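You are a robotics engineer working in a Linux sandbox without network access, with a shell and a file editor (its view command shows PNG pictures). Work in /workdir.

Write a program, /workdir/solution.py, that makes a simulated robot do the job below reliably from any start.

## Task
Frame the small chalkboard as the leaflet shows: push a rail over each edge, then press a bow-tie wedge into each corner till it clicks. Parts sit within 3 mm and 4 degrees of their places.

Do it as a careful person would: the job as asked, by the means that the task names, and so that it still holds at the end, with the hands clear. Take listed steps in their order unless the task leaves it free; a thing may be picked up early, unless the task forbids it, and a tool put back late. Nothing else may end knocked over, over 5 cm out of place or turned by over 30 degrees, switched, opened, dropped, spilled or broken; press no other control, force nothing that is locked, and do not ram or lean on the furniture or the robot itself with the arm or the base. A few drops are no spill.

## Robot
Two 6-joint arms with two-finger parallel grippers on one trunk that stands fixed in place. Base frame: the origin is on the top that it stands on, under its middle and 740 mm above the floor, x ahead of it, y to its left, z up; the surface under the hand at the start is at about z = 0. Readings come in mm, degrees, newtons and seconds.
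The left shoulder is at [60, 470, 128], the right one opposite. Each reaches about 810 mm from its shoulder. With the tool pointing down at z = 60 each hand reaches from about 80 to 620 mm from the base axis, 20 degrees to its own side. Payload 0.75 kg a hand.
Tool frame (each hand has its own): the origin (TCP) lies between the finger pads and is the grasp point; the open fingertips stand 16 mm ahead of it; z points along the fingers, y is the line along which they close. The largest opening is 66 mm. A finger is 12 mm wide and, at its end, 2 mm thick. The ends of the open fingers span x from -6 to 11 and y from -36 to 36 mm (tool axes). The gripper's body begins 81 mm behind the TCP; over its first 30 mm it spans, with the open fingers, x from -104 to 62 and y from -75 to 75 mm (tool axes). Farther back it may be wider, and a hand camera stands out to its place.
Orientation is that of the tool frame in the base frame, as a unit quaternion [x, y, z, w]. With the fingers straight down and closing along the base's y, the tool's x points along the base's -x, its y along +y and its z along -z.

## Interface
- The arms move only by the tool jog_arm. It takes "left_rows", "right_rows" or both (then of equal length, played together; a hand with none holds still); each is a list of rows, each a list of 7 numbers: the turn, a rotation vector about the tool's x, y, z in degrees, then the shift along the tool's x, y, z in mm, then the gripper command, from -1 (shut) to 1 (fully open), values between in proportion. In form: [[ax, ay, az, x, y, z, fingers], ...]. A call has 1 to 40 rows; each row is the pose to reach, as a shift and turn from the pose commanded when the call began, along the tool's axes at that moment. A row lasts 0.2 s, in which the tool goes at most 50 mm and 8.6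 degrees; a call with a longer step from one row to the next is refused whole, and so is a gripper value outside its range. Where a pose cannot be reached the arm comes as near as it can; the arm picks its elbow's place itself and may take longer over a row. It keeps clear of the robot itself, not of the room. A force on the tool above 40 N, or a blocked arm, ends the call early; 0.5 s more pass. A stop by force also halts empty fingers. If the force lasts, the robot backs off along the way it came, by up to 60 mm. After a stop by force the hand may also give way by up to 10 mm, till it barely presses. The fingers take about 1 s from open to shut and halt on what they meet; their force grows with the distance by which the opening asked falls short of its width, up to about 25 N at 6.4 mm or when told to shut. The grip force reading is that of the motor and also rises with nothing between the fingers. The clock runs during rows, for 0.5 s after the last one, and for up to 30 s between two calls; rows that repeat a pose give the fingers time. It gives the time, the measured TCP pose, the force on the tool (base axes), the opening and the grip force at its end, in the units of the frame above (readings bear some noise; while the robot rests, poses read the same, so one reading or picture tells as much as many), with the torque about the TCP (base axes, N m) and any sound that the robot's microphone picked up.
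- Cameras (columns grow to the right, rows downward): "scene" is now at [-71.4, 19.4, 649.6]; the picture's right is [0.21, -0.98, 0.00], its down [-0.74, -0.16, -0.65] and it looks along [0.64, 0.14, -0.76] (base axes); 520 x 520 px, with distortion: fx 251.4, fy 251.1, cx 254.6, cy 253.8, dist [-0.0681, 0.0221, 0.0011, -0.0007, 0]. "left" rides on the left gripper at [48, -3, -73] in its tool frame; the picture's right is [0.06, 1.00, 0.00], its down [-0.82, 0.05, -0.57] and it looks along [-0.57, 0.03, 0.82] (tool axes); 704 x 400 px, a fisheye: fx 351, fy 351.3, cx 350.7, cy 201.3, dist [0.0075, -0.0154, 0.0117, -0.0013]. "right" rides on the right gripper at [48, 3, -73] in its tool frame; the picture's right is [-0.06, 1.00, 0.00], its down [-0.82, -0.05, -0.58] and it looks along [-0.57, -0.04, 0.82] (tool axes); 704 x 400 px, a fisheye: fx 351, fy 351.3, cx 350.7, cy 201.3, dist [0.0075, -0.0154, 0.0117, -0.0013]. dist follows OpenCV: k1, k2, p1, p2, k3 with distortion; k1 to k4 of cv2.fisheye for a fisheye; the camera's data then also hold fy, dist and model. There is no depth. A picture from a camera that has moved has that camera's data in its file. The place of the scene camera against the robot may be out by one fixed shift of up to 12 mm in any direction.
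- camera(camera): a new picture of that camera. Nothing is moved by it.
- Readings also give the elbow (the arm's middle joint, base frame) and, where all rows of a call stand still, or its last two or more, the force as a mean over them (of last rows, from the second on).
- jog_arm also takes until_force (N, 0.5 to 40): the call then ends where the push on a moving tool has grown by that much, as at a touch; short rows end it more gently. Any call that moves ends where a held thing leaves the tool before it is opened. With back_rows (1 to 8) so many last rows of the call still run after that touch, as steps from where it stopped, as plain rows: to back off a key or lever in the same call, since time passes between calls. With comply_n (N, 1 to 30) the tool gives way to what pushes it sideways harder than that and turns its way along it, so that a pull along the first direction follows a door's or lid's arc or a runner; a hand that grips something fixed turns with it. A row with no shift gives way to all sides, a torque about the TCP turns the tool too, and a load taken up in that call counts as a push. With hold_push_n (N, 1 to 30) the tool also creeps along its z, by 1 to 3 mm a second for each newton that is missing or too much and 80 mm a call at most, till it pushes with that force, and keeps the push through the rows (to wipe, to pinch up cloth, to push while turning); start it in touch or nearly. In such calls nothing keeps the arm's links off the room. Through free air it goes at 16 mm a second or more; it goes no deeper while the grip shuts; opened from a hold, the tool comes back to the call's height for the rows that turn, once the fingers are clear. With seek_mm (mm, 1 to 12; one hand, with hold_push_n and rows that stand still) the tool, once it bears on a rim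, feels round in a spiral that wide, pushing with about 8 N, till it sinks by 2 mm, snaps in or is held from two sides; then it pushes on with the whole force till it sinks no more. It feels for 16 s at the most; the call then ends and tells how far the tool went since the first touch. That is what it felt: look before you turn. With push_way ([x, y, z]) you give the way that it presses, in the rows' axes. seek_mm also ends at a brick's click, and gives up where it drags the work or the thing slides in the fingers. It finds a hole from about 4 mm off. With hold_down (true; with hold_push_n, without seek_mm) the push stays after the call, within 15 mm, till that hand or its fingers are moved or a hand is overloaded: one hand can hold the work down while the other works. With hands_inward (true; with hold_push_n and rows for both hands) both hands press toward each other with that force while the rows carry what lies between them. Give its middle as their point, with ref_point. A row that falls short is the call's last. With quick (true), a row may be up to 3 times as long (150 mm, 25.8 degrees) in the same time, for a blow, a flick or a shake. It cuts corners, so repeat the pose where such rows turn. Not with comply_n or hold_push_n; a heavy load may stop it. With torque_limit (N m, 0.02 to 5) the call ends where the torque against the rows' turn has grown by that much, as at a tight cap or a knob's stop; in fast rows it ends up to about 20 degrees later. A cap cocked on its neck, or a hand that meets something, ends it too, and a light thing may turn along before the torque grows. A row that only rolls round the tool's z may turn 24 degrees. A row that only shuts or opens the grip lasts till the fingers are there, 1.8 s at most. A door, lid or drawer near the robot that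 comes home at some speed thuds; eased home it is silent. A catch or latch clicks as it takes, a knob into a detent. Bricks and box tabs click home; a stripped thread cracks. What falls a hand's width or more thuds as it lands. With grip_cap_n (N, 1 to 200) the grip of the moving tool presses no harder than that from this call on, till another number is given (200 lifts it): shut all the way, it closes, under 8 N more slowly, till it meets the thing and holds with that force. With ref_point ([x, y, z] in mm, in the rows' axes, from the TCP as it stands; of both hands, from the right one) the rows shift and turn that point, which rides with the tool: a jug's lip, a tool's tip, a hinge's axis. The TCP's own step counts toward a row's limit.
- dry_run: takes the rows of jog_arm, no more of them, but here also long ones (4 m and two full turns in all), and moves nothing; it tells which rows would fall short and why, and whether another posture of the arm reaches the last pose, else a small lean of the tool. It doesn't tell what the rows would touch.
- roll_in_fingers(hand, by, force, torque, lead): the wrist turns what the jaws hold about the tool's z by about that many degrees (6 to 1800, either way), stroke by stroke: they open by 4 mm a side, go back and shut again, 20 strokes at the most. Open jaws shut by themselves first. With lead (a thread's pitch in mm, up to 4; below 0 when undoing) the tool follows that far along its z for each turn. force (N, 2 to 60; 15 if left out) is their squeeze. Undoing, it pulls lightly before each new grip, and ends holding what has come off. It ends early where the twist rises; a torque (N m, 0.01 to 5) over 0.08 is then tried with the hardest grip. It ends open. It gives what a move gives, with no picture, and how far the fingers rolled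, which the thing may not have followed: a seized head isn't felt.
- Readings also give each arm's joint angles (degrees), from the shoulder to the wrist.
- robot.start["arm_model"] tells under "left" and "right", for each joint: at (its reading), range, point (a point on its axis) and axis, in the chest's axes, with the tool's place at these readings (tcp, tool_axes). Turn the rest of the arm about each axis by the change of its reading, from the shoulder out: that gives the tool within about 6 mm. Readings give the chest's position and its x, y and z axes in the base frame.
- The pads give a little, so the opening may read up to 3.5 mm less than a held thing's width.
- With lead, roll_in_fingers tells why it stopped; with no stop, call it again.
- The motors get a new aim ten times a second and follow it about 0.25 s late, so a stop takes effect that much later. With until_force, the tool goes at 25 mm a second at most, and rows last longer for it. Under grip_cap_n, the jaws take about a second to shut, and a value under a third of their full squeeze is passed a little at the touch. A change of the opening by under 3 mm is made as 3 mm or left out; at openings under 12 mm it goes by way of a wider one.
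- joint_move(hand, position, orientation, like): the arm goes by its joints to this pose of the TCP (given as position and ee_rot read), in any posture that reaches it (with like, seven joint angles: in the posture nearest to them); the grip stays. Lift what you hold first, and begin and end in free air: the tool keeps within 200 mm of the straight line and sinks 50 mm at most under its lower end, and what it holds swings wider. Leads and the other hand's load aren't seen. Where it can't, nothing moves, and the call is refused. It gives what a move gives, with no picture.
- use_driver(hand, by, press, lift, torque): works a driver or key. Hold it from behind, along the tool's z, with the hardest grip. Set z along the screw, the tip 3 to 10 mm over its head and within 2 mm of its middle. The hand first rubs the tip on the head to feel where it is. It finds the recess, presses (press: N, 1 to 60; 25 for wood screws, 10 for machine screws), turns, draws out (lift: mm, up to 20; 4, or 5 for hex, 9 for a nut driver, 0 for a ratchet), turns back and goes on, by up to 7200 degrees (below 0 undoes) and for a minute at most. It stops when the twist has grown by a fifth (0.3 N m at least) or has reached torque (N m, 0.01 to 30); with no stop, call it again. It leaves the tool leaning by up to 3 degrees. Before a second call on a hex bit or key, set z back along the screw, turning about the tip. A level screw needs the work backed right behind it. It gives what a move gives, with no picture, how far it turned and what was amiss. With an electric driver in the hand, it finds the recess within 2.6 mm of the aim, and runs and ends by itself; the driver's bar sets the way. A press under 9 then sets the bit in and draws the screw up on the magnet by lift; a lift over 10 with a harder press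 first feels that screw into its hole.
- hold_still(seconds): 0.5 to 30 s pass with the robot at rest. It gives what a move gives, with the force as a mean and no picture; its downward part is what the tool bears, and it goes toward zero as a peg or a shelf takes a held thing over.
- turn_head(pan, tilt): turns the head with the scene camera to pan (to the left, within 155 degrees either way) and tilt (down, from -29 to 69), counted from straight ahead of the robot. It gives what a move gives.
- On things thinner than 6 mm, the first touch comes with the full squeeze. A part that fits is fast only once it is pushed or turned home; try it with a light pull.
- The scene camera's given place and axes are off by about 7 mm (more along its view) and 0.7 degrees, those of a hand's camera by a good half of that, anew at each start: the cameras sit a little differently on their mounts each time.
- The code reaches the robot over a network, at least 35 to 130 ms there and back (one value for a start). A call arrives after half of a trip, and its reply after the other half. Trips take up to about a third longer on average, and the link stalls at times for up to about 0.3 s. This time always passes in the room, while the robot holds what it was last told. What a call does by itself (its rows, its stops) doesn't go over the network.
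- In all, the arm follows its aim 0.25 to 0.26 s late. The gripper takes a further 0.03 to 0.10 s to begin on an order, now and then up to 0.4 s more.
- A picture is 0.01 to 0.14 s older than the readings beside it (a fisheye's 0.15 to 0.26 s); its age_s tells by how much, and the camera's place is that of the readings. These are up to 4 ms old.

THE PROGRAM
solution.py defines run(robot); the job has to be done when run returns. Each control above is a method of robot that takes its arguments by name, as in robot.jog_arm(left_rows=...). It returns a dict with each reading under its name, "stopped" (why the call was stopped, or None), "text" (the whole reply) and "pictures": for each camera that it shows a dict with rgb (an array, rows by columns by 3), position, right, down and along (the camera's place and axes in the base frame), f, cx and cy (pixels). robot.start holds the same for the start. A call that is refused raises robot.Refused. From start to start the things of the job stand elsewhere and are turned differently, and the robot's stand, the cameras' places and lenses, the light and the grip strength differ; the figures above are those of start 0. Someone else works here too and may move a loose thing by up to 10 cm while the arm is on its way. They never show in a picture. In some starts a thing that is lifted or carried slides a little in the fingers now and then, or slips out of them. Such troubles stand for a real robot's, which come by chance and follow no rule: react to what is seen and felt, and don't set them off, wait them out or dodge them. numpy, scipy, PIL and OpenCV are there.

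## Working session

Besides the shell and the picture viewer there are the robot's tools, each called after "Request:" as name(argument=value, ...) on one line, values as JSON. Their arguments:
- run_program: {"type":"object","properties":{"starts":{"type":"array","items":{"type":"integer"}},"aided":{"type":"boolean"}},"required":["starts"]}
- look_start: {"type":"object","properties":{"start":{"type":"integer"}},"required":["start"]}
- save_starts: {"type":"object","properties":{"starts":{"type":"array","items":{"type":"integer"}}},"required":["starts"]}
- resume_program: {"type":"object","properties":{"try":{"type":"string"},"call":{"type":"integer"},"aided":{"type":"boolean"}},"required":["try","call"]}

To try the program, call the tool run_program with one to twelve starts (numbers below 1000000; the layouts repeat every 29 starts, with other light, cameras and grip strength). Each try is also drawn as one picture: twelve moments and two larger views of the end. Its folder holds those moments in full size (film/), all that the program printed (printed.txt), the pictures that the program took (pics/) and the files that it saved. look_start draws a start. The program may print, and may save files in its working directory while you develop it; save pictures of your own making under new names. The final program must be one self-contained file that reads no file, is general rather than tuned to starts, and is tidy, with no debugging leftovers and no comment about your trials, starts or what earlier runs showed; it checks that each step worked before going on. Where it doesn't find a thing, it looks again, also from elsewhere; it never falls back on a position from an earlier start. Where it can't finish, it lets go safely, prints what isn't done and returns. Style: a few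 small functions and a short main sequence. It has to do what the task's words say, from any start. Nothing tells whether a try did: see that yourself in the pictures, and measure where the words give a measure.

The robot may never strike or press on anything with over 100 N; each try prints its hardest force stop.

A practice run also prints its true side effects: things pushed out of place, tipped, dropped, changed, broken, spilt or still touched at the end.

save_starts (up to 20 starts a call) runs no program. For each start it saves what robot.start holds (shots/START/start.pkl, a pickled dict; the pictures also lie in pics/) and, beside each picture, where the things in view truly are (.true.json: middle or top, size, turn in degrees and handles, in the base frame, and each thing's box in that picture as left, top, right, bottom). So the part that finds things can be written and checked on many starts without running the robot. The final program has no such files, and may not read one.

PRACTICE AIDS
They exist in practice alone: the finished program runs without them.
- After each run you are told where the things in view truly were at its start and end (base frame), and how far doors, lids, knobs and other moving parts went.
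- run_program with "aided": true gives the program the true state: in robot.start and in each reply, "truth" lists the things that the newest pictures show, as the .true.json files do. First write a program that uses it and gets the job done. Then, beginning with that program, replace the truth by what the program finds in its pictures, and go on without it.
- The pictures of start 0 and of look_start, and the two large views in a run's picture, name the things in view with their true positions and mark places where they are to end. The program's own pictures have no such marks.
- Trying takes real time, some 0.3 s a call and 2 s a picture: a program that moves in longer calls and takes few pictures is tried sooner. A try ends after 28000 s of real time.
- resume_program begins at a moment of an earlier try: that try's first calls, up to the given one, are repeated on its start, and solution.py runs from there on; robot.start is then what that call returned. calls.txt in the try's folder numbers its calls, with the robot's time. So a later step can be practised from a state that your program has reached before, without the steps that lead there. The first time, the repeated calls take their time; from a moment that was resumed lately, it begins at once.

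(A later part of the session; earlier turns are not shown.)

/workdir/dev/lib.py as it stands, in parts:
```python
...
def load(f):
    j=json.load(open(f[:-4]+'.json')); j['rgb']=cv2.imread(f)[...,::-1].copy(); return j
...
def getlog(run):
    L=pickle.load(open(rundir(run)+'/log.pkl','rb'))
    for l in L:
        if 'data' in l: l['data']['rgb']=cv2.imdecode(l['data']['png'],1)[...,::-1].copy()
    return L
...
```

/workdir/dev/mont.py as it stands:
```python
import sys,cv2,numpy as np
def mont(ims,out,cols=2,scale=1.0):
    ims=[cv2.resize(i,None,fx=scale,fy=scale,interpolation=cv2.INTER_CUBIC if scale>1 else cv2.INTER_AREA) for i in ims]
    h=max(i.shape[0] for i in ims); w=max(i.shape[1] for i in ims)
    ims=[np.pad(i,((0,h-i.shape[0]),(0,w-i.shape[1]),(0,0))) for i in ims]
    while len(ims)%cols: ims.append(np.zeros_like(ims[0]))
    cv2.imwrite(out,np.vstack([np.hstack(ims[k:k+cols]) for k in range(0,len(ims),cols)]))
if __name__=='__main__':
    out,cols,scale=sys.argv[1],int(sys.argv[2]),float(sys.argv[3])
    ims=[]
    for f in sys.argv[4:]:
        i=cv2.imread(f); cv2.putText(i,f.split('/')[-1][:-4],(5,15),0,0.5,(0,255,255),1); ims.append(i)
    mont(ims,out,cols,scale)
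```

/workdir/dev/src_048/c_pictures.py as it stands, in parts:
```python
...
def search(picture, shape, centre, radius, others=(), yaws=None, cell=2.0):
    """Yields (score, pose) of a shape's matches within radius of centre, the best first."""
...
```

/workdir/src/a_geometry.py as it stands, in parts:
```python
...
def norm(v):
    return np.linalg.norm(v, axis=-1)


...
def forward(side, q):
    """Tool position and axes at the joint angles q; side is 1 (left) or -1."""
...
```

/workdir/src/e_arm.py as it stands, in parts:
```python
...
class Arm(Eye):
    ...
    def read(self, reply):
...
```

```bash
cd /workdir; cat dev/v.py; awk '$1>=700 && $1<=1050' runs/055_start27/trace.txt | grep 'gaps\|bow\|look\|sink\|load\|grasp' | cut -c1-300
```

```text
"""v.py run calls... [sc=1] [base=map] [crop=x0,y0,x1,y1] [cols=2] [before]"""
from lib import *
import mont
opt=dict(a.split('=') for a in sys.argv if '=' in a); calls=[int(a) for a in sys.argv[2:] if a.isdigit()]
ims=[]; sc=float(opt.get('sc',1))
for l in getlog(sys.argv[1]):
    if l['call'] in calls:
        W,A,P=restore(l,'before' not in sys.argv)
        for base in opt.get('base','').split(','):
            im=overlay(P,[] if 'raw' in sys.argv else seen(A,W.parts,W.jit),sc,base=base or None)
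            if 'crop' in opt:
                x0,y0,x1,y1=[int(int(v)*sc) for v in opt['crop'].split(',')]; im=im[y0:y1,x0:x1].copy()
            cv2.putText(im,f"{l['call']} {l['tag']}",(5,15),0,.5,(0,255,255),1); ims.append(im)
mont.mont(ims,'/workdir/dev/m1.png',int(opt.get('cols',2)))
702         gaps [ 1.17 -1.41  1.07] [0.43 0.46 0.86] [-0.84 -0.04 -1.19] [-4.43  3.54 -0.74] share 1.00
709      look left W[200.25 -13.01 121.78]
710      grasp left [195.78 -16.29  21.9 ] y-149l0s0 28 3
717      load [0.9 0.5] [-1.5   0.05  1.43  0.   -0.02  0.01] w 26.9
719        load [0.9  0.56] [-0.06  0.04  0.1   0.01 -0.23 -0.01] w 26.9
719         gaps [ 1.37 -0.85  1.07] [ 1.88 -0.13  1.36] [-0.91 -0.1  -1.46] [-3.95  3.24 -0.97] share 1.00
720      sink left [ 3.34  0.05 20.93] [457.96 213.71  20.6 ]
734        . bow [-0.3 0.2 31.7] F1 [0.2 -0.2 31.3] F2 [-0.5 0.3 26.8] F0 [-0.5 0.3 26.2] F0 [-0.2 0.0 25.9] F2 [-0.3 0.1 23.2] F1 [-0.1 -0.3 22.9] F2 [-0.9 0.2 19.2] F1 [-0.8 0.1 19.1] F2 [-0.1 -0.3 18.8] F3 n 10
740      look left W[457.28 213.89 134.56]
772      . bow [1.4 -1.7 31.6] F19 s[1.8 -1.9 31.5] F22 [1.8 -1.9 31.5] F22 [2.0 -1.9 31.5] F27 [2.1 -1.9 31.5] F25 [2.2 -2.0 31.5] F32 [2.3 -2.1 31.5] F28 [2.3 -2.1 31.5] F33 [2.4 -2.2 31.5] F33 [2.5 -2.3 31.4] F36 [2.8 -2.5 31.6] F37 [3.0 -2.2 31.7] F5 n 27
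777      look left W[454.61 211.52 136.04]
809      . bow s[2.4 -1.5 31.5] F18 [2.6 -1.7 31.5] F25 [2.7 -1.7 31.6] F20 s[2.8 -1.8 31.6] F22 [2.9 -1.9 31.5] F26 [2.9 -1.9 31.6] F24 [3.0 -2.0 31.5] F28 [3.0 -2.1 31.6] F27 [3.0 -1.9 31.7] F32 [3.2 -2.0 31.7] F38 [3.3 -2.1 31.7] F33 [3.6 -1.9 31.8] F5 n 27
829      grasp left [464.25 212.73  38.82] y46l0s3 28
855         gaps [ 0.51 -0.84  0.92] [0.42 0.35 0.94] [-1.2   0.32 -1.3 ] [-4.02  3.64 -0.56] share 0.99
862      look left W[200.19 -12.44 120.31]
863      grasp left [195.61 -15.63  21.9 ] y-150l0s0 28 3
869      load [0.82 0.6 ] [-1.35 -0.02  1.32 -0.03 -0.08  0.04] w 26.9
871        load [0.89 0.64] [-0.06  0.07  0.13 -0.03 -0.24  0.05] w 26.9
871         gaps [ 0.5  -0.51  1.01] [1.19 0.27 1.02] [-1.06  0.37 -1.51] [-3.04  4.34 -0.53] share 1.00
872      sink left [ 3.41  0.07 22.18] [461.61 211.48  20.6 ]
884        . bow [0.4 -0.3 31.8] F2 [-0.5 0.1 27.8] F1 [-0.4 0.0 27.1] F1 [0.4 -0.7 26.6] F2 [-0.1 -0.2 22.1] F-0 [0.1 -0.3 21.0] F2 [0.8 -0.8 20.5] F1 [0.1 -0.2 18.5] F2 n 8
890      look left W[461.33 211.47 133.65]
921      . bow [1.6 -2.0 31.6] F20 s[1.8 -2.3 31.5] F23 [1.9 -2.4 31.5] F19 s[2.1 -2.6 31.5] F22 [2.1 -2.6 31.5] F25 [2.2 -2.7 31.5] F23 [2.3 -2.7 31.4] F28 [2.6 -2.6 31.3] F36 [2.7 -2.7 31.4] F30 [2.9 -2.8 31.4] F38 [2.9 -2.9 31.4] F32 [3.1 -2.7 31.5] F6 n 26
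926      look left W[458.48 209.54 131.58]
956      . bow [0.1 -0.8 31.6] F18 s[0.4 -1.1 31.5] F20 [0.5 -1.1 31.5] F24 [0.5 -1.2 31.5] F21 [0.6 -1.2 31.5] F27 [0.6 -1.3 31.5] F26 [1.0 -1.2 31.3] F30 [1.0 -1.3 31.3] F25 [1.1 -1.3 31.3] F31 [1.1 -1.4 31.3] F34 [1.2 -1.5 31.3] F35 [1.4 -1.3 31.4] F6 n 27
976      grasp left [466.59 211.26  38.75] y43l0s-3 28
1001         gaps [-0.1  -0.92  0.65] [0.49 0.14 1.06] [-1.25  0.42 -1.16] [-4.37  3.07 -0.55] share 0.99
1008      look left W[197.91 -12.59 -59.85]
1009      grasp left [200.98 -10.14  21.9 ] y30l0s0 28 3
1015      load [0.74 0.  ] [-0.57  0.11  2.24  0.02 -0.04 -0.  ] w 26.9
1018        load [0.83 0.53] [-0.05  0.03  0.16 -0.   -0.27  0.01] w 26.9
1018         gaps [ 0.08 -0.86  0.82] [-0.24 -0.26  0.67] [-1.22  0.49 -1.33] [-3.39  3.26 -0.16] share 0.99
1019      sink left [ 4.74  0.06 22.35] [464.79 209.12  20.6 ]
1040        . bow [0.6 -0.1 27.1] F1 [0.1 0.2 23.8] F-1 [0.1 0.1 22.2] F0 [-0.0 -0.3 20.7] F-0 [0.2 -0.5 20.5] F1 [0.7 -0.4 19.5] F3 [0.7 -0.4 19.5] F5 s[1.0 -0.7 19.4] F10 [1.1 -0.7 19.4] F6 s[2.0 -0.8 19.4] F8 [2.0 -0.8 19.4] F13 s[2.1 -0.9 19.4] F12 n 15
1046      look left W[466.72 208.36 132.75]
1047        !! look Trouble('a part is not where it was')
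```

```bash
cd /workdir/dev; python v.py 55/27 561 567 590 625 710 717 741 778 863 869 891 927 raw sc=3 crop=280,150,440,290 cols=4
```

```text
(no output)
```

View /workdir/dev/m1.png

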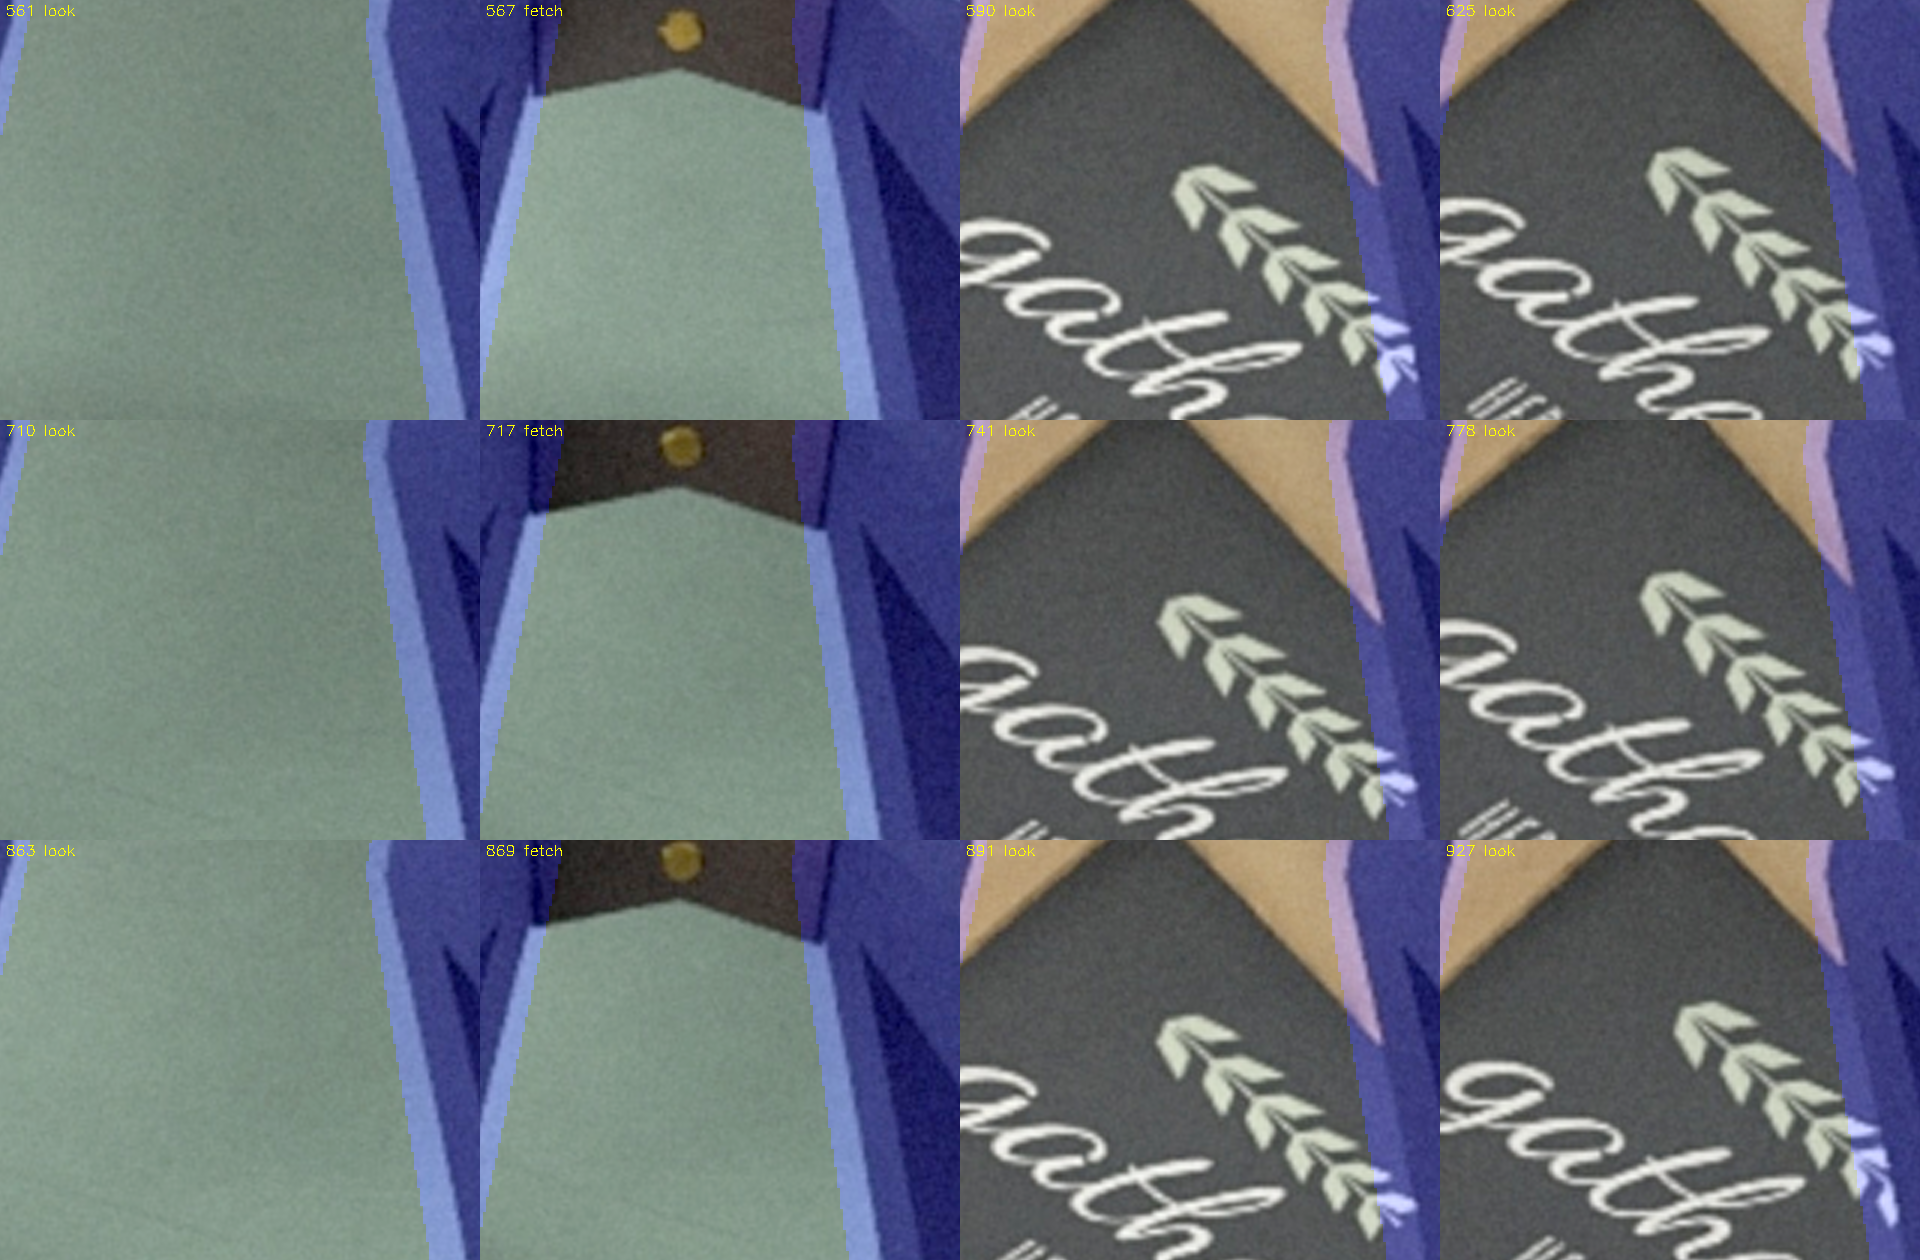

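```bash
cd /workdir/dev; python v.py 55/27 553 569 590 625 702 719 741 778 855 871 891 927 raw sc=2.5 crop=280,20,440,190 cols=4
```

```text
(no output)
```

View /workdir/dev/m1.png

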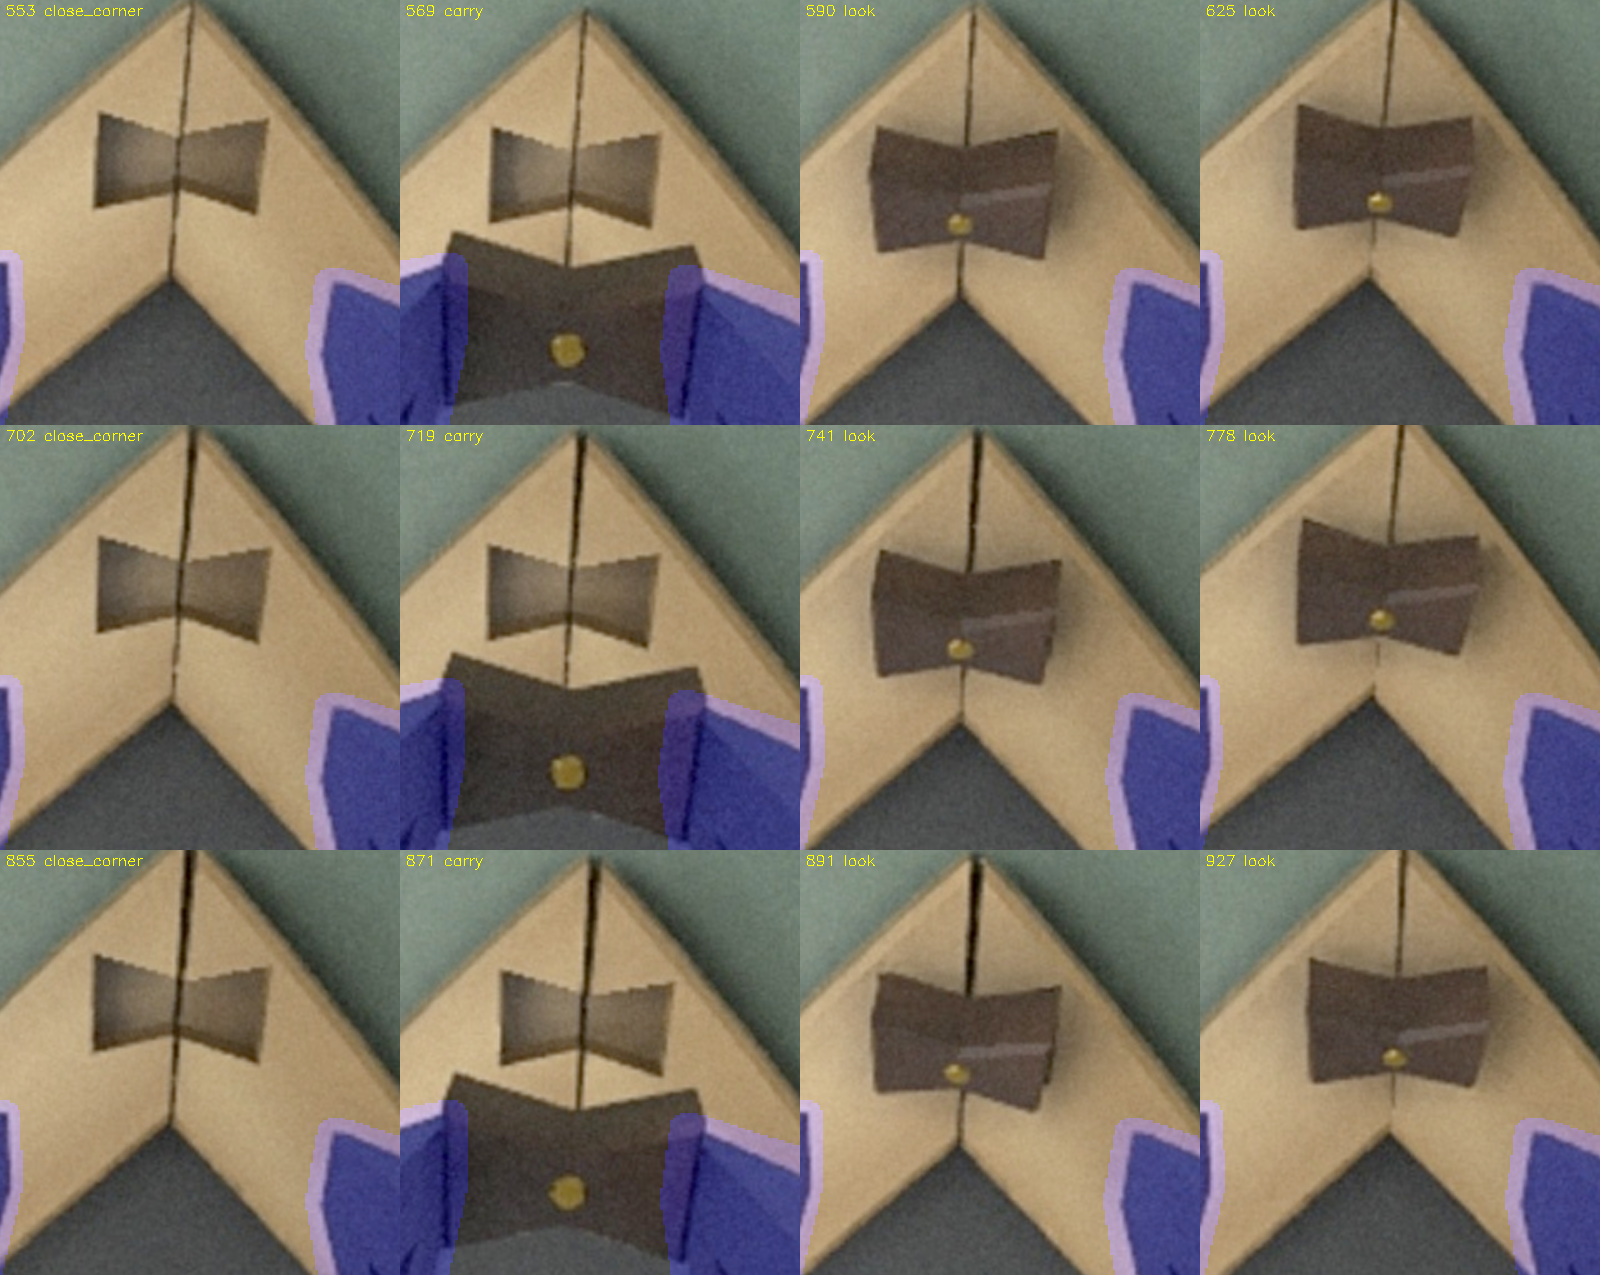

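```bash
cd /workdir/dev; python - <<'E'
from lib import *
L=getlog('55/27')
print([(l['call'],l['tag']) for l in L if 330<l['call']<560])
E
python v.py 55/27 491 497 500 561 567 569 710 717 719 863 869 871 sc=3 crop=280,50,440,200 cols=3
```

```text
[(336, 'locate'), (339, 'locate'), (343, 'locate'), (348, 'close_corner'), (357, 'look'), (364, 'fetch'), (367, 'carry'), (389, 'look'), (410, 'close_corner'), (414, 'look'), (419, 'steer'), (423, 'look'), (427, 'close_corner'), (435, 'look'), (441, 'fetch'), (443, 'carry'), (464, 'look'), (482, 'close_corner'), (490, 'look'), (497, 'fetch'), (500, 'carry'), (516, 'locate'), (519, 'locate'), (523, 'locate'), (542, 'locate'), (545, 'locate'), (549, 'locate'), (553, 'close_corner')]
```

View /workdir/dev/m1.png

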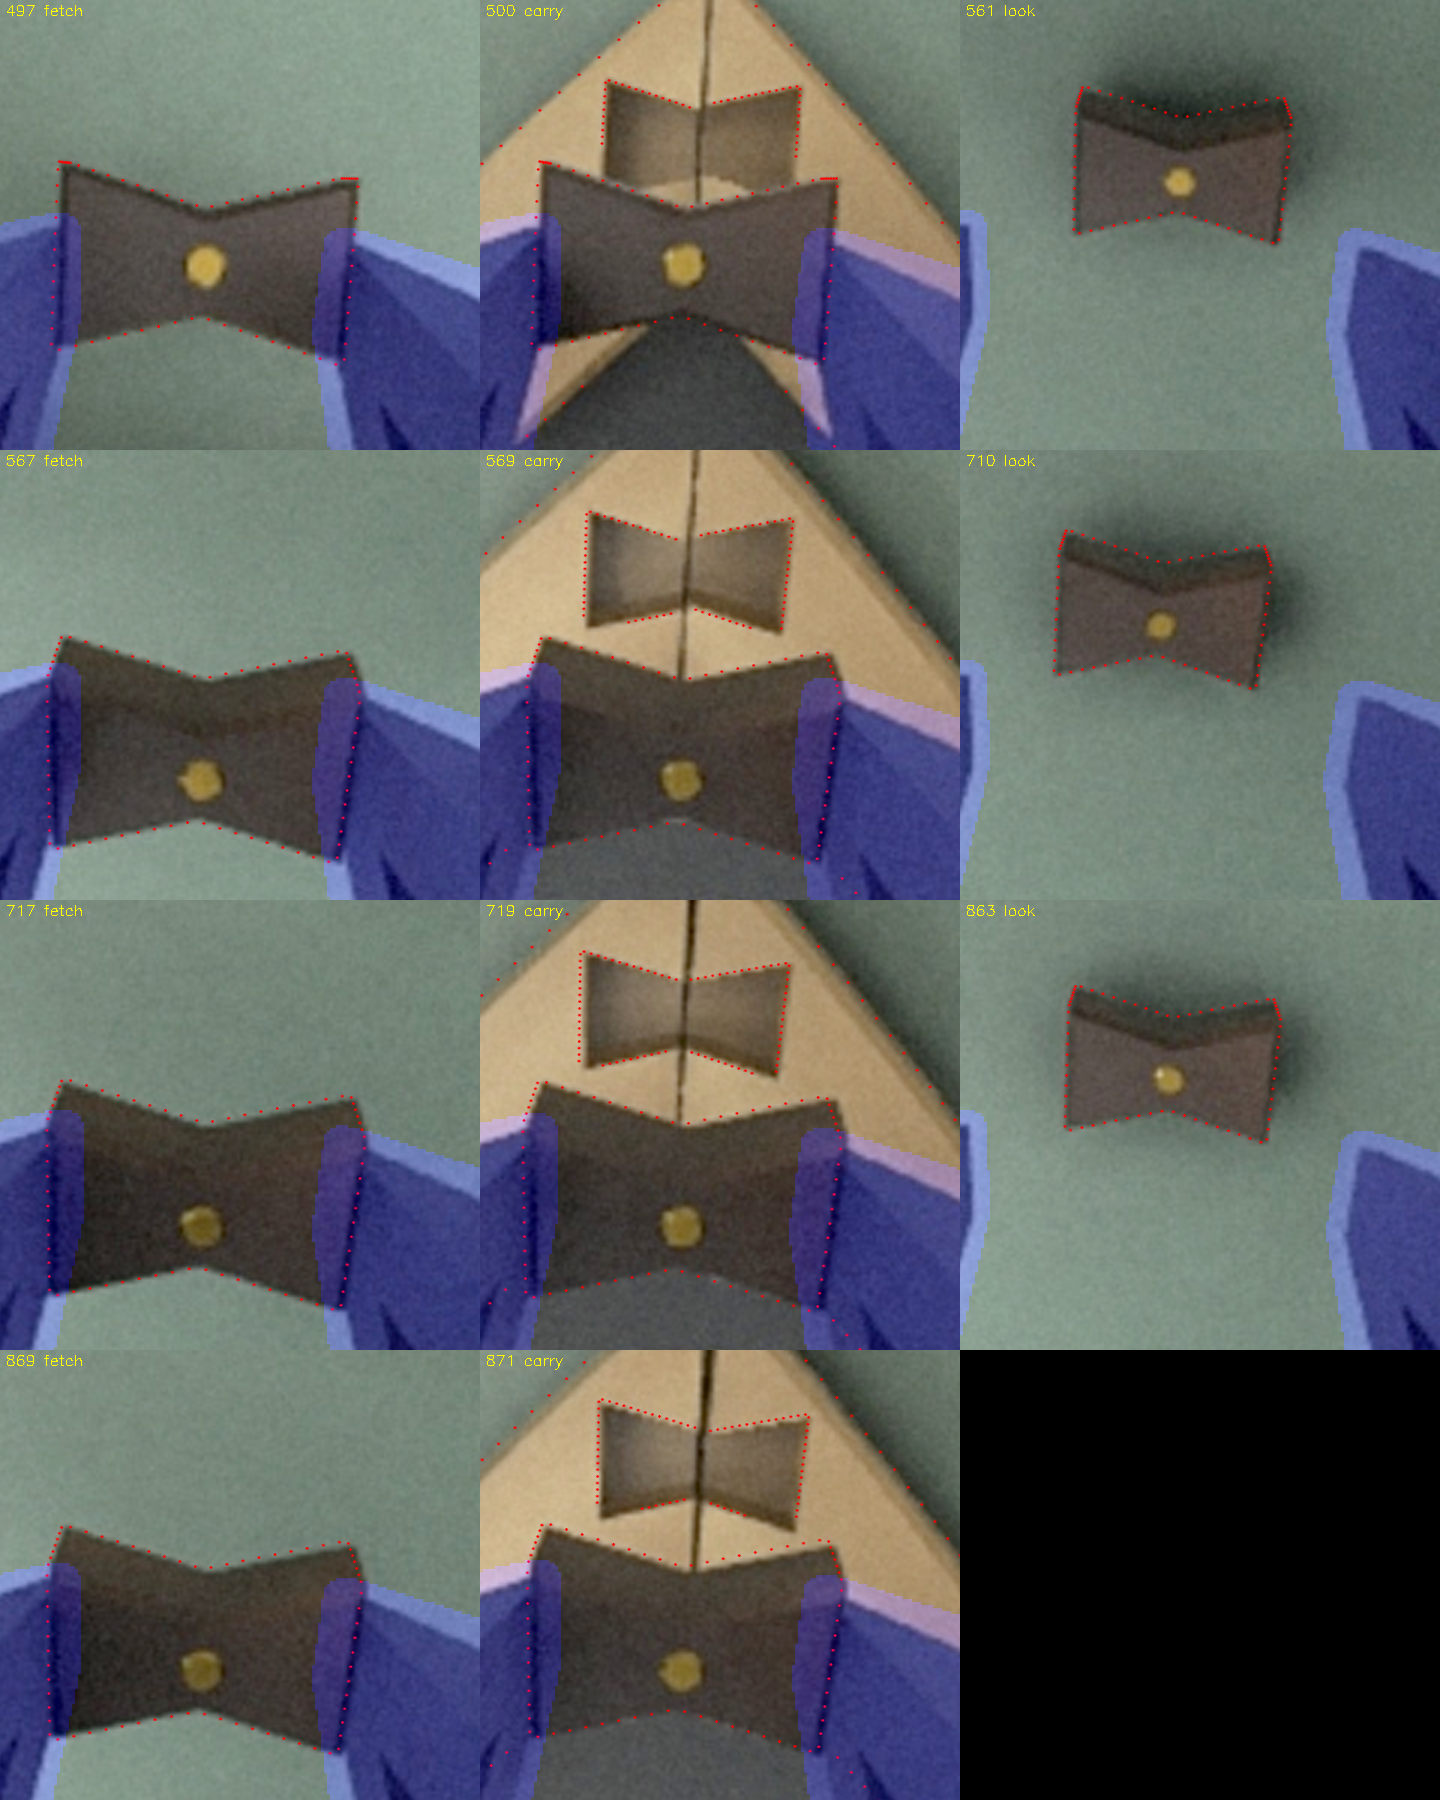

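```bash
cd /workdir/dev; cat > t52.py <<'E'
import glob,re,numpy as np,sys
np.set_printoptions(precision=1,suppress=True,linewidth=220)
def arr(s): return np.array(s.split(),float)
for f in sorted(sum([glob.glob('/workdir/runs/%03d_*/trace.txt'%int(a)) for a in sys.argv[1:]],[])):
    L=open(f).read().split('\n'); lean=None; out=[]
    for i,l in enumerate(L):
        m=re.search(r'grasp left \[([^\]]*)\] y(\S+)l(\S+)s\S+ 28',l)
        if m: lean=int(m.group(3)); loads=[]; r=np.hypot(*(arr(m.group(1))[:2]-[60,470])); miss=None; ing=True
        m=re.search(r'move \w+ z \S+ miss \[([^\]]*)\]',l)
        if m and lean is not None and ing: miss=arr(m.group(1))[2]
        m=re.search(r'load \[([^\]]*)\] \[([^\]]*)\]',l)
        if m and lean is not None: loads.append(arr(m.group(2))); ing=False
        m=re.search(r'sink left \[([^\]]*)\]',l)
        if m: t=arr(m.group(1)); insink=True
        if '. bow' in l and lean is not None and insink:
            insink=False; B=re.findall(r'(s?)\[([^\]]*)\] F(\S+)',l); z=arr(B[-1][1]); F=B[-1][2]
            c=[arr(b[1])[2] for b in B if float(b[2])>4.5]
            print(f[14:25],'r%d'%r,'l%3d'%lean,'miss %4.1f'%miss,'first x %4.1f z %4.1f'%(loads[0][0],loads[0][2]),'later x %4.1f z %4.1f'%(sum(a[0] for a in loads[1:]),sum(a[2] for a in loads[1:])),'t',t[[0,2]],'end',z,'F',F,'contact',np.array(c[:1]))
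E
python t52.py 55 | cut -c1-170
```

```text
055_start17 r262 l  0 miss  0.1 first x -1.1 z  2.5 later x -0.1 z  0.2 t [ 1.2 22.7] end [-0.4 -0.1 16.2] F 0 contact []
055_start17 r334 l 10 miss -1.0 first x -1.0 z  1.2 later x  0.0 z  0.3 t [ 3.8 22. ] end [-0.3 -0.3 17. ] F 1 contact []
055_start17 r527 l  0 miss  0.7 first x -1.0 z  2.1 later x -0.1 z  0.1 t [ 4.2 21.9] end [ 0.9 -1.  16.7] F 3 contact [20.1]
055_start17 r528 l  0 miss -0.4 first x -0.7 z  2.5 later x -0.0 z -0.1 t [ 3.9 22.6] end [ 0.1 -0.9 16.2] F 1 contact [19.2]
055_start18 r271 l  0 miss -0.1 first x -1.0 z  1.9 later x -0.0 z  4.2 t [ 6.3 25.9] end [ 0.5 -0.5 17.7] F 1 contact [19.7]
055_start18 r304 l 30 miss  1.2 first x -0.7 z  0.5 later x  0.0 z  0.1 t [ 8.3 23.9] end [-0.3  0.  17.4] F 2 contact []
055_start18 r460 l  0 miss -0.7 first x -0.8 z  2.5 later x -0.1 z  2.4 t [ 4.5 24.1] end [ 0.3 -0.5 18.2] F -0 contact [20.9]
055_start18 r501 l  0 miss -0.0 first x -1.2 z  2.4 later x -0.1 z  0.1 t [ 1.5 22.5] end [ 0.6 -0.5 16.7] F 1 contact [20.1]
055_start19 r274 l  0 miss -0.6 first x -0.1 z  2.9 later x -0.1 z  0.1 t [ 5.6 22.9] end [ 0.4 -0.3 17.8] F 1 contact [21.5]
055_start19 r574 l-10 miss -2.4 first x -0.4 z  2.7 later x -0.1 z  0.2 t [ 4.2 21.6] end [ 0.6 -0.  18.8] F 6 contact [18.8]
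055_start19 r529 l  0 miss  0.8 first x -1.2 z  2.0 later x -0.1 z  0.0 t [ 3.3 21.9] end [ 0.  -0.8 18.7] F 6 contact [18.7]
055_start19 r529 l  0 miss -1.7 first x -1.2 z  2.0 later x -0.1 z -0.1 t [ 5.9 19.8] end [-0.2  0.  19. ] F 11 contact [19.1]
055_start20 r214 l  0 miss  0.9 first x -0.6 z  2.0 later x -0.1 z  0.1 t [ 4.1 23.4] end [ 0.2 -2.  20. ] F 11 contact [20.]
055_start20 r214 l  0 miss  0.9 first x -0.6 z  2.0 later x -0.1 z  0.1 t [ 3.8 23.2] end [ 0.3 -1.5 19.7] F 12 contact [19.7]
055_start20 r214 l  0 miss  0.9 first x -0.6 z  2.0 later x -0.1 z  0.1 t [ 3.8 23.1] end [ 0.6 -0.4 18.4] F 3 contact []
055_start20 r364 l 10 miss  0.1 first x -0.6 z  0.7 later x  0.0 z  0.1 t [ 6.5 22.4] end [ 0.   0.2 18.7] F 1 contact []
055_start20 r495 l-10 miss  1.5 first x -0.4 z  3.3 later x -0.2 z  0.6 t [ 1.1 25.6] end [ 0.4 -0.  18.4] F 2 contact []
055_start20 r650 l-30 miss -0.5 first x -1.5 z  3.6 later x -1.6 z  2.7 t [-2.5 23.2] end [ 0.5  0.6 17.5] F 2 contact []
055_start22 r242 l  0 miss -0.1 first x -0.9 z  2.6 later x -0.1 z  0.1 t [ 3.  22.5] end [ 0.6  0.  18.7] F 2 contact []
055_start22 r519 l  0 miss  0.3 first x -0.8 z  2.1 later x -0.0 z  2.6 t [ 5.5 25.1] end [-0.2 -0.4 15.4] F 0 contact []
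055_start22 r497 l  0 miss  0.1 first x -0.7 z  2.2 later x -0.0 z  4.0 t [ 4.9 26.4] end [ 0.1 -0.3 18.5] F 0 contact []
055_start22 r498 l  0 miss  0.0 first x -0.8 z  2.5 later x -0.1 z -0.1 t [ 3.2 22.4] end [-0.1 -0.1 24.6] F 12 contact [24.8]
055_start22 r498 l  0 miss  0.0 first x -0.8 z  2.5 later x -0.2 z  2.6 t [ 3. 25.] end [-0.1 -0.4 18.5] F 1 contact [19.8]
055_start23 r305 l  0 miss  0.9 first x -1.1 z  1.9 later x -0.1 z  0.0 t [ 3.8 23.1] end [ 0.1  0.3 17.6] F 2 contact []
055_start23 r461 l 10 miss -0.7 first x -0.9 z  1.4 later x  0.0 z  0.4 t [ 6.5 21.4] end [ 0.7 -0.6 18.6] F 2 contact [21.8]
055_start23 r527 l  0 miss -2.2 first x -1.0 z  1.8 later x -0.1 z  0.1 t [ 5.2 20.4] end [-0.  -0.5 18.4] F 3 contact [21.8]
055_start23 r528 l  0 miss  0.6 first x -0.6 z  2.7 later x -0.1 z  0.1 t [ 2.3 25.2] end [ 1.2 -0.9 19.8] F 10 contact [22.1]
055_start23 r528 l  0 miss  0.6 first x -0.6 z  2.7 later x -0.2 z -1.9 t [ 1.4 22.8] end [-0.3  0.3 18.7] F 2 contact []
055_start24 r151 l-20 miss  0.6 first x -1.0 z  2.2 later x -0.4 z  0.8 t [-0.1 24.2] end [ 0.3  0.3 16.1] F 1 contact []
055_start24 r449 l 10 miss  0.1 first x -0.7 z  1.9 later x -0.1 z  0.1 t [ 4.5 24. ] end [ 1.8 -2.  21.2] F 12 contact [21.6]
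055_start24 r452 l 10 miss  0.8 first x -0.8 z  1.6 later x -0.1 z  0.2 t [ 6. 24.] end [ 1.7 -1.3 21.7] F 11 contact [22.2]
055_start24 r452 l 10 miss  0.8 first x -0.8 z  1.6 later x -0.1 z  0.2 t [ 5.8 23.9] end [ 2.3 -2.  21.6] F 15 contact [21.9]
055_start24 r452 l 10 miss  0.8 first x -0.8 z  1.6 later x -0.2 z  0.0 t [ 5.7 23.6] end [-0.4  0.1 17.1] F 0 contact []
055_start24 r453 l  0 miss -0.1 first x -1.2 z  1.5 later x -0.0 z  0.1 t [ 5.  21.8] end [ 1.2  0.1 20.6] F 12 contact [21.3]
055_start24 r453 l  0 miss -0.1 first x -1.2 z  1.5 later x -0.1 z -0.1 t [ 4.9 21.5] end [-0.3 -0.2 17.9] F 3 contact []
055_start24 r503 l  0 miss  1.3 first x -1.2 z  1.4 later x -0.1 z  0.0 t [ 3.9 23.9] end [-0.  -0.5 17.5] F 1 contact [20.1]
055_start25 r298 l  0 miss  1.4 first x -1.0 z  1.7 later x -0.0 z  0.1 t [ 4.4 22.9] end [ 0.9 -0.2 16.9] F 1 contact []
055_start25 r475 l 10 miss  0.8 first x -0.9 z  0.9 later x  0.0 z  0.1 t [ 4.3 22.7] end [ 0.4 -0.3 18.7] F 2 contact []
055_start25 r459 l  0 miss -0.7 first x -0.9 z  2.4 later x -0.1 z  0.3 t [ 4.3 22.5] end [-0.8  0.7 23.4] F 11 contact [23.4]
055_start25 r459 l  0 miss -0.7 first x -0.9 z  2.4 later x -0.3 z  0.7 t [ 4.  22.8] end [-0.1  0.7 18.2] F 4 contact [23.]
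055_start25 r523 l  0 miss  0.8 first x -1.0 z  2.8 later x -0.1 z  0.3 t [ 3.2 23.4] end [ 0.8 -0.2 22. ] F 15 contact [22.6]
055_start25 r523 l  0 miss  0.8 first x -1.0 z  2.8 later x -0.3 z  0.3 t [ 2.8 23.2] end [ 0.7 -0.9 22.6] F 12 contact [22.7]
055_start25 r523 l  0 miss  0.8 first x -1.0 z  2.8 later x -0.5 z  0.6 t [ 2.6 23.2] end [-0.1  0.6 22.6] F 10 contact [22.7]
055_start25 r523 l  0 miss  0.8 first x -1.0 z  2.8 later x -0.6 z  1.0 t [ 2.5 23.4] end [ 0.1  0.7 18.8] F 2 contact [21.4]
055_start27 r438 l  0 miss -0.8 first x -1.5 z  1.6 later x -0.1 z  0.1 t [ 3.6 20.9] end [-0.  -0.9 18.5] F 6 contact [18.5]
055_start27 r502 l 10 miss -0.1 first x -1.8 z -0.1 later x -0.0 z  0.1 t [ 4.3 21.6] end [-0.4 -0.1 16.5] F 1 contact []
055_start27 r616 l-20 miss  1.3 first x -0.5 z  3.4 later x -0.7 z  1.6 t [ 2.5 25.2] end [-0.   0.6 30.5] F -0 contact []
055_start27 r500 l  0 miss  0.6 first x -1.4 z  1.5 later x -0.1 z  0.1 t [ 2.4 22.1] end [ 0.  -0.7 18.3] F 1 contact []
055_start27 r504 l  0 miss -0.5 first x -1.5 z  1.4 later x -0.1 z  0.1 t [ 3.3 20.9] end [-0.1 -0.3 18.8] F 3 contact []
055_start27 r504 l  0 miss  0.9 first x -1.4 z  1.3 later x -0.1 z  0.1 t [ 3.4 22.2] end [ 0.1 -0.2 18.5] F 2 contact []
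055_start27 r500 l  0 miss  1.0 first x -0.6 z  2.2 later x -0.1 z  0.2 t [ 4.7 22.4] end [ 2.1 -0.9 19.4] F 12 contact [19.5]
```

```bash
cd /workdir/dev; cat > t53.py <<'E'
from lib import *
import re
def arr(s): return np.array(s.split(),float)
rows=[]
for d in sorted(sum([glob.glob('/workdir/runs/%03d_*'%int(a)) for a in sys.argv[1:]],[])):
    L=open(d+'/trace.txt').read().split('\n'); S=pickle.load(open(d+'/snd.pkl','rb')); lean=None; insink=False
    for i,l in enumerate(L):
        m=re.search(r'grasp left \[([^\]]*)\] y(\S+)l(\S+)s\S+ 28',l)
        if m: lean=int(m.group(3))
        if ' sink left' in l: insink=True
        if '. bow' in l and lean is not None:
            B=re.findall(r'(s?)\[([^\]]*)\] F(\S+)',l); z=arr(B[-1][1]); call=int(l.split()[0])
            s=[s for s in S if s['call']<=call][-1]; p,R=forward(1,s['q'])
            ex=R[:2,0]/norm(R[:2,0]); ey=R[:2,1]/norm(R[:2,1]); rad=(p[:2]-[60,470])/norm(p[:2]-[60,470])
            if insink:
                c=[arr(b[1]) for b in B if float(b[2])>4.5]; ns=sum(b[0]=='s' for b in B)
                first=c[0] if c else z
                rows.append((lean,z[2]<19.3,len(c)>0,z[:2]@ex,z[:2]@ey,first[:2]@ex,first[:2]@ey,first[2],rad@ex))
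            else: rows.append((99,0,0,0,0,0,0,z[2],0))
            insink=False
r=np.array(rows,float)
print('press end z',np.percentile(r[r[:,0]==99,7],[10,25,50,75,90]))
r=r[r[:,0]!=99]
for nm,k in (('lean0',r[:,0]==0),('lean+',r[:,0]>0),('lean-',r[:,0]<0)):
  for what,j in (('free',(r[:,1]==1)&(r[:,2]==0)),('guided',(r[:,1]==1)&(r[:,2]==1)),('failed',r[:,1]==0)):
    a=r[k&j]
    if len(a): print(nm,what,len(a),'end x,y',a[:,3:5].mean(0),a[:,3:5].std(0),'at contact',a[:,5:8].mean(0),a[:,5:8].std(0),'rad.x',a[:,8].mean().round(2))
a=r[(r[:,0]==0)&(r[:,2]==1)]; print(a[np.argsort(a[:,5])][:,1:])
E
python t53.py 43 48 53 54 55
```

```text
press end z [24.6 24.9 25.2 25.6 26.4]
lean0 free 28 end x,y [-0.1  -0.02] [0.34 0.37] at contact [-0.1  -0.02 17.86] [0.34 0.37 0.92] rad.x -0.07
lean0 guided 26 end x,y [-0.16 -0.12] [0.51 0.62] at contact [ 0.05 -0.11 20.1 ] [0.36 0.42 1.14] rad.x -0.35
lean0 failed 15 end x,y [-0.08  0.07] [0.83 0.99] at contact [-0.22 -0.2  21.69] [0.4  0.67 1.5 ] rad.x -0.33
lean+ free 12 end x,y [ 0.14 -0.06] [0.4  0.34] at contact [ 0.14 -0.06 17.6 ] [0.4  0.34 0.66] rad.x -0.88
lean+ guided 6 end x,y [-0.78 -0.14] [0.5 0.8] at contact [-0.38 -0.23 21.  ] [0.69 0.32 0.83] rad.x -0.87
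lean+ failed 10 end x,y [-1.67 -0.79] [0.95 0.88] at contact [-0.42 -0.28 21.66] [0.67 0.43 0.91] rad.x -0.53
lean- free 3 end x,y [0.28 0.34] [0.13 0.32] at contact [ 0.28  0.34 17.33] [0.13 0.32 0.95] rad.x -0.34
lean- guided 2 end x,y [ 0.67 -0.1 ] [0.25 0.32] at contact [ 0.6  -0.45 19.1 ] [0.18 0.03 0.3 ] rad.x 0.32
lean- failed 1 end x,y [ 0.44 -0.41] [0. 0.] at contact [ 0.44 -0.41 30.5 ] [0. 0. 0.] rad.x 0.16
[[ 0.    1.   -1.36 -0.6  -1.22 -0.6  22.1  -1.  ]
 [ 0.    1.   -0.85  0.16 -0.85  0.16 21.9  -1.  ]
 [ 1.    1.   -0.71 -0.56 -0.64  0.08 19.2  -1.  ]
 [ 1.    1.   -0.84 -0.2  -0.58  0.24 19.7  -0.9 ]
 [ 1.    1.   -0.57  0.56 -0.57  0.56 18.7   0.03]
 [ 0.    1.   -0.1  -1.06 -0.47 -1.97 23.4   0.22]
 [ 1.    1.    0.41 -0.58 -0.45 -0.84 23.    0.22]
 [ 0.    1.   -1.5   0.11 -0.42 -0.03 22.1  -0.99]
 [ 0.    1.   -1.14 -0.09 -0.29 -0.27 22.7  -1.  ]
 [ 0.    1.   -0.13 -0.43 -0.28 -0.15 22.5   0.34]
 [ 1.    1.   -0.58  0.26 -0.21  0.06 20.3  -0.97]
 [ 0.    1.   -0.   -0.14 -0.21 -0.21 24.8  -0.99]
 [ 1.    1.   -0.21  0.08 -0.21  0.08 18.6  -0.41]
 [ 0.    1.   -0.69  0.46 -0.2   0.22 22.6  -1.  ]
 [ 0.    1.   -0.09  1.48 -0.15  0.71 20.    0.19]
 [ 1.    1.   -0.79 -0.47 -0.15 -0.28 19.6  -0.98]
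 [ 1.    1.   -0.05  1.34 -0.08 -0.35 20.1   0.22]
 [ 1.    1.   -0.78  0.08 -0.07 -0.35 20.1  -1.  ]
 [ 1.    1.    0.5   0.92 -0.07  0.5  22.2   0.2 ]
 [ 0.    1.    0.41  1.   -0.06 -1.06 20.1   0.19]
 [ 1.    1.   -0.01 -0.71  0.    0.   19.7   0.29]
 [ 0.    1.    1.15 -1.65  0.02  0.28 20.    0.31]
 [ 0.    1.    0.75 -1.33  0.07 -0.08 19.7   0.31]
 [ 1.    1.    0.07  0.07  0.07 -0.35 20.6  -1.  ]
 [ 1.    1.    0.07  0.07  0.08 -0.35 20.4   0.16]
 [ 1.    1.    0.1  -0.49  0.1  -0.49 18.2  -0.01]
 [ 1.    1.   -0.38  0.33  0.13 -0.91 21.8   0.13]
 [ 1.    1.   -0.35 -0.36  0.14  0.28 20.1  -1.  ]
 [ 1.    1.   -0.42 -1.52  0.17  0.27 19.9   0.23]
 [ 1.    1.    0.14 -0.14  0.21  0.07 19.1  -0.92]
 [ 1.    1.   -1.49 -0.05  0.21  0.07 19.6  -1.  ]
 [ 0.    1.    0.92  0.78  0.21 -0.78 21.3   0.2 ]
 [ 0.    1.    0.88  2.11  0.22  0.77 19.5   0.22]
 [ 1.    1.    0.47 -1.26  0.23 -0.49 19.9   0.35]
 [ 1.    1.    0.45  0.55  0.3   0.41 21.4  -1.  ]
 [ 0.    1.    0.51  0.33  0.36  0.06 22.7  -1.  ]
 [ 1.    1.   -0.13  0.57  0.36  0.63 20.9   0.22]
 [ 1.    1.    0.43 -0.13  0.5  -0.06 19.6  -0.99]
 [ 1.    1.   -0.21 -0.35  0.63 -0.64 19.8  -0.99]
 [ 1.    1.   -0.06 -0.5   0.64 -0.48 21.5   0.52]
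 [ 1.    1.    0.66 -0.61  0.66 -0.61 18.5   0.36]]
```

```bash
cd /workdir/dev; cat > t54.py <<'E'
from lib import *
for d in sorted(sum([glob.glob('/workdir/runs/%03d_*'%int(a)) for a in sys.argv[1:]],[])):
    S=pickle.load(open(d+'/snd.pkl','rb')); out=[]
    for i,s in enumerate(S):
        if s['tag']=='grasp' and s['by']=='ease' and s['arm']=='left':
            z=[forward(1,t['q'])[0][2] for t in S[i-1:i+2]]; dq=(S[i+1]['q']-S[i-1]['q'])[1:3]
            out.append('%.1f/%.1f'%(z[1]-z[0],z[2]-z[1]))
    print(d[-11:],*out)
E
python t54.py 55
```

```text
055_start17 -0.1/0.1 -0.0/0.3 0.1/1.6 -0.3/0.1 -0.1/0.1 -0.1/0.1 -0.1/0.3 -0.2/0.0 0.0/0.1 -0.2/0.3 0.1/0.2 -0.1/-0.0 -0.8/-0.1 -0.2/0.1 0.8/0.2
055_start18 -0.1/0.0 -0.3/0.1 1.6/0.1 -0.2/0.3 -0.1/0.1 -0.1/0.2 -0.1/0.2 -0.1/0.2 0.1/0.2 -0.4/0.0 -0.8/0.7 -0.2/0.0 -0.5/0.4
055_start19 -0.1/-0.0 0.1/0.1 -0.4/0.1 -0.4/-0.1 0.3/0.0 0.0/0.2 -0.3/0.1 0.0/0.3 -0.2/0.2 -0.2/0.0 0.3/0.2 -0.1/0.5 0.3/0.2 -0.8/0.1 -0.3/0.4
055_start20 -0.2/0.2 -0.1/0.2 -0.1/0.3 -0.0/0.1 -0.1/-0.0 -0.0/0.1 -0.0/0.0 -0.1/0.1 -0.0/0.2 -0.1/0.2 0.1/0.2 -0.2/0.4 -0.1/0.1 0.0/0.3
055_start22 2.4/-0.0 -0.0/0.1 1.0/0.3 0.0/0.3 -0.1/0.2 0.2/0.2 0.2/0.1 0.1/0.3 0.1/0.6 0.0/0.1 0.1/0.0 -0.1/0.1 0.0/0.3 -0.3/0.5 -0.3/0.3 -0.1/0.4
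055_start23 -0.2/-0.0 -0.1/0.0 -0.9/0.1 -3.8/0.0 -0.2/0.2 -1.0/0.0 -0.3/0.3 -0.0/0.0 -0.0/0.2 -0.0/0.2 0.0/0.2 1.4/0.8 -1.1/0.2 0.1/0.2 0.3/0.4 -0.0/0.5 -0.1/0.1 1.9/0.1
055_start24 -0.1/0.1 -0.2/0.0 -0.2/0.4 0.1/-0.1 1.2/-0.0 -0.5/0.1 -0.1/0.5 -0.2/0.2 -0.1/0.2 0.0/0.4 -0.1/0.3 -0.2/0.2 -1.5/0.1 -0.4/0.3 -0.1/0.2 -0.1/0.4 -0.6/0.2 0.8/0.3
055_start25 0.6/0.3 0.5/0.5 -0.9/-0.1 -0.2/-0.0 -0.0/0.0 1.7/0.7 -0.0/0.0 -0.0/0.1 0.1/0.2 0.7/0.1 -0.2/-0.1 -0.1/0.3 -0.1/-0.0 -0.8/0.3
055_start27 -0.2/0.1 -0.2/0.1 0.2/0.1 -0.1/0.5 1.2/0.3 -0.1/0.1 -0.4/0.1 -0.1/0.1 -0.4/0.3 -0.0/0.2 0.0/0.4 0.1/0.2 0.9/0.0 -0.4/1.2 -0.7/0.4 -0.3/0.1 -0.1/0.3 0.0/0.2 0.1/0.0 -0.1/0.2 -0.2/0.1 0.1/0.3 -0.6/0.1 0.0/0.0 -0.1/0.1 -0.1/0.1 -0.1/-0.3 -0.1/0.2 0.7/-0.1 -0.2/0.2 0.5/0.0 -0.1/0.3 -0.2/-0.2 -0.1/0.1 -0.1/0.1 -0.4/0.1 0.1/0.1 -0.0/0.4 -0.1/0.0 -0.0/0.0 -0.2/0.2
055_start44 -0.1/0.1 -0.2/0.1 0.5/0.0
```

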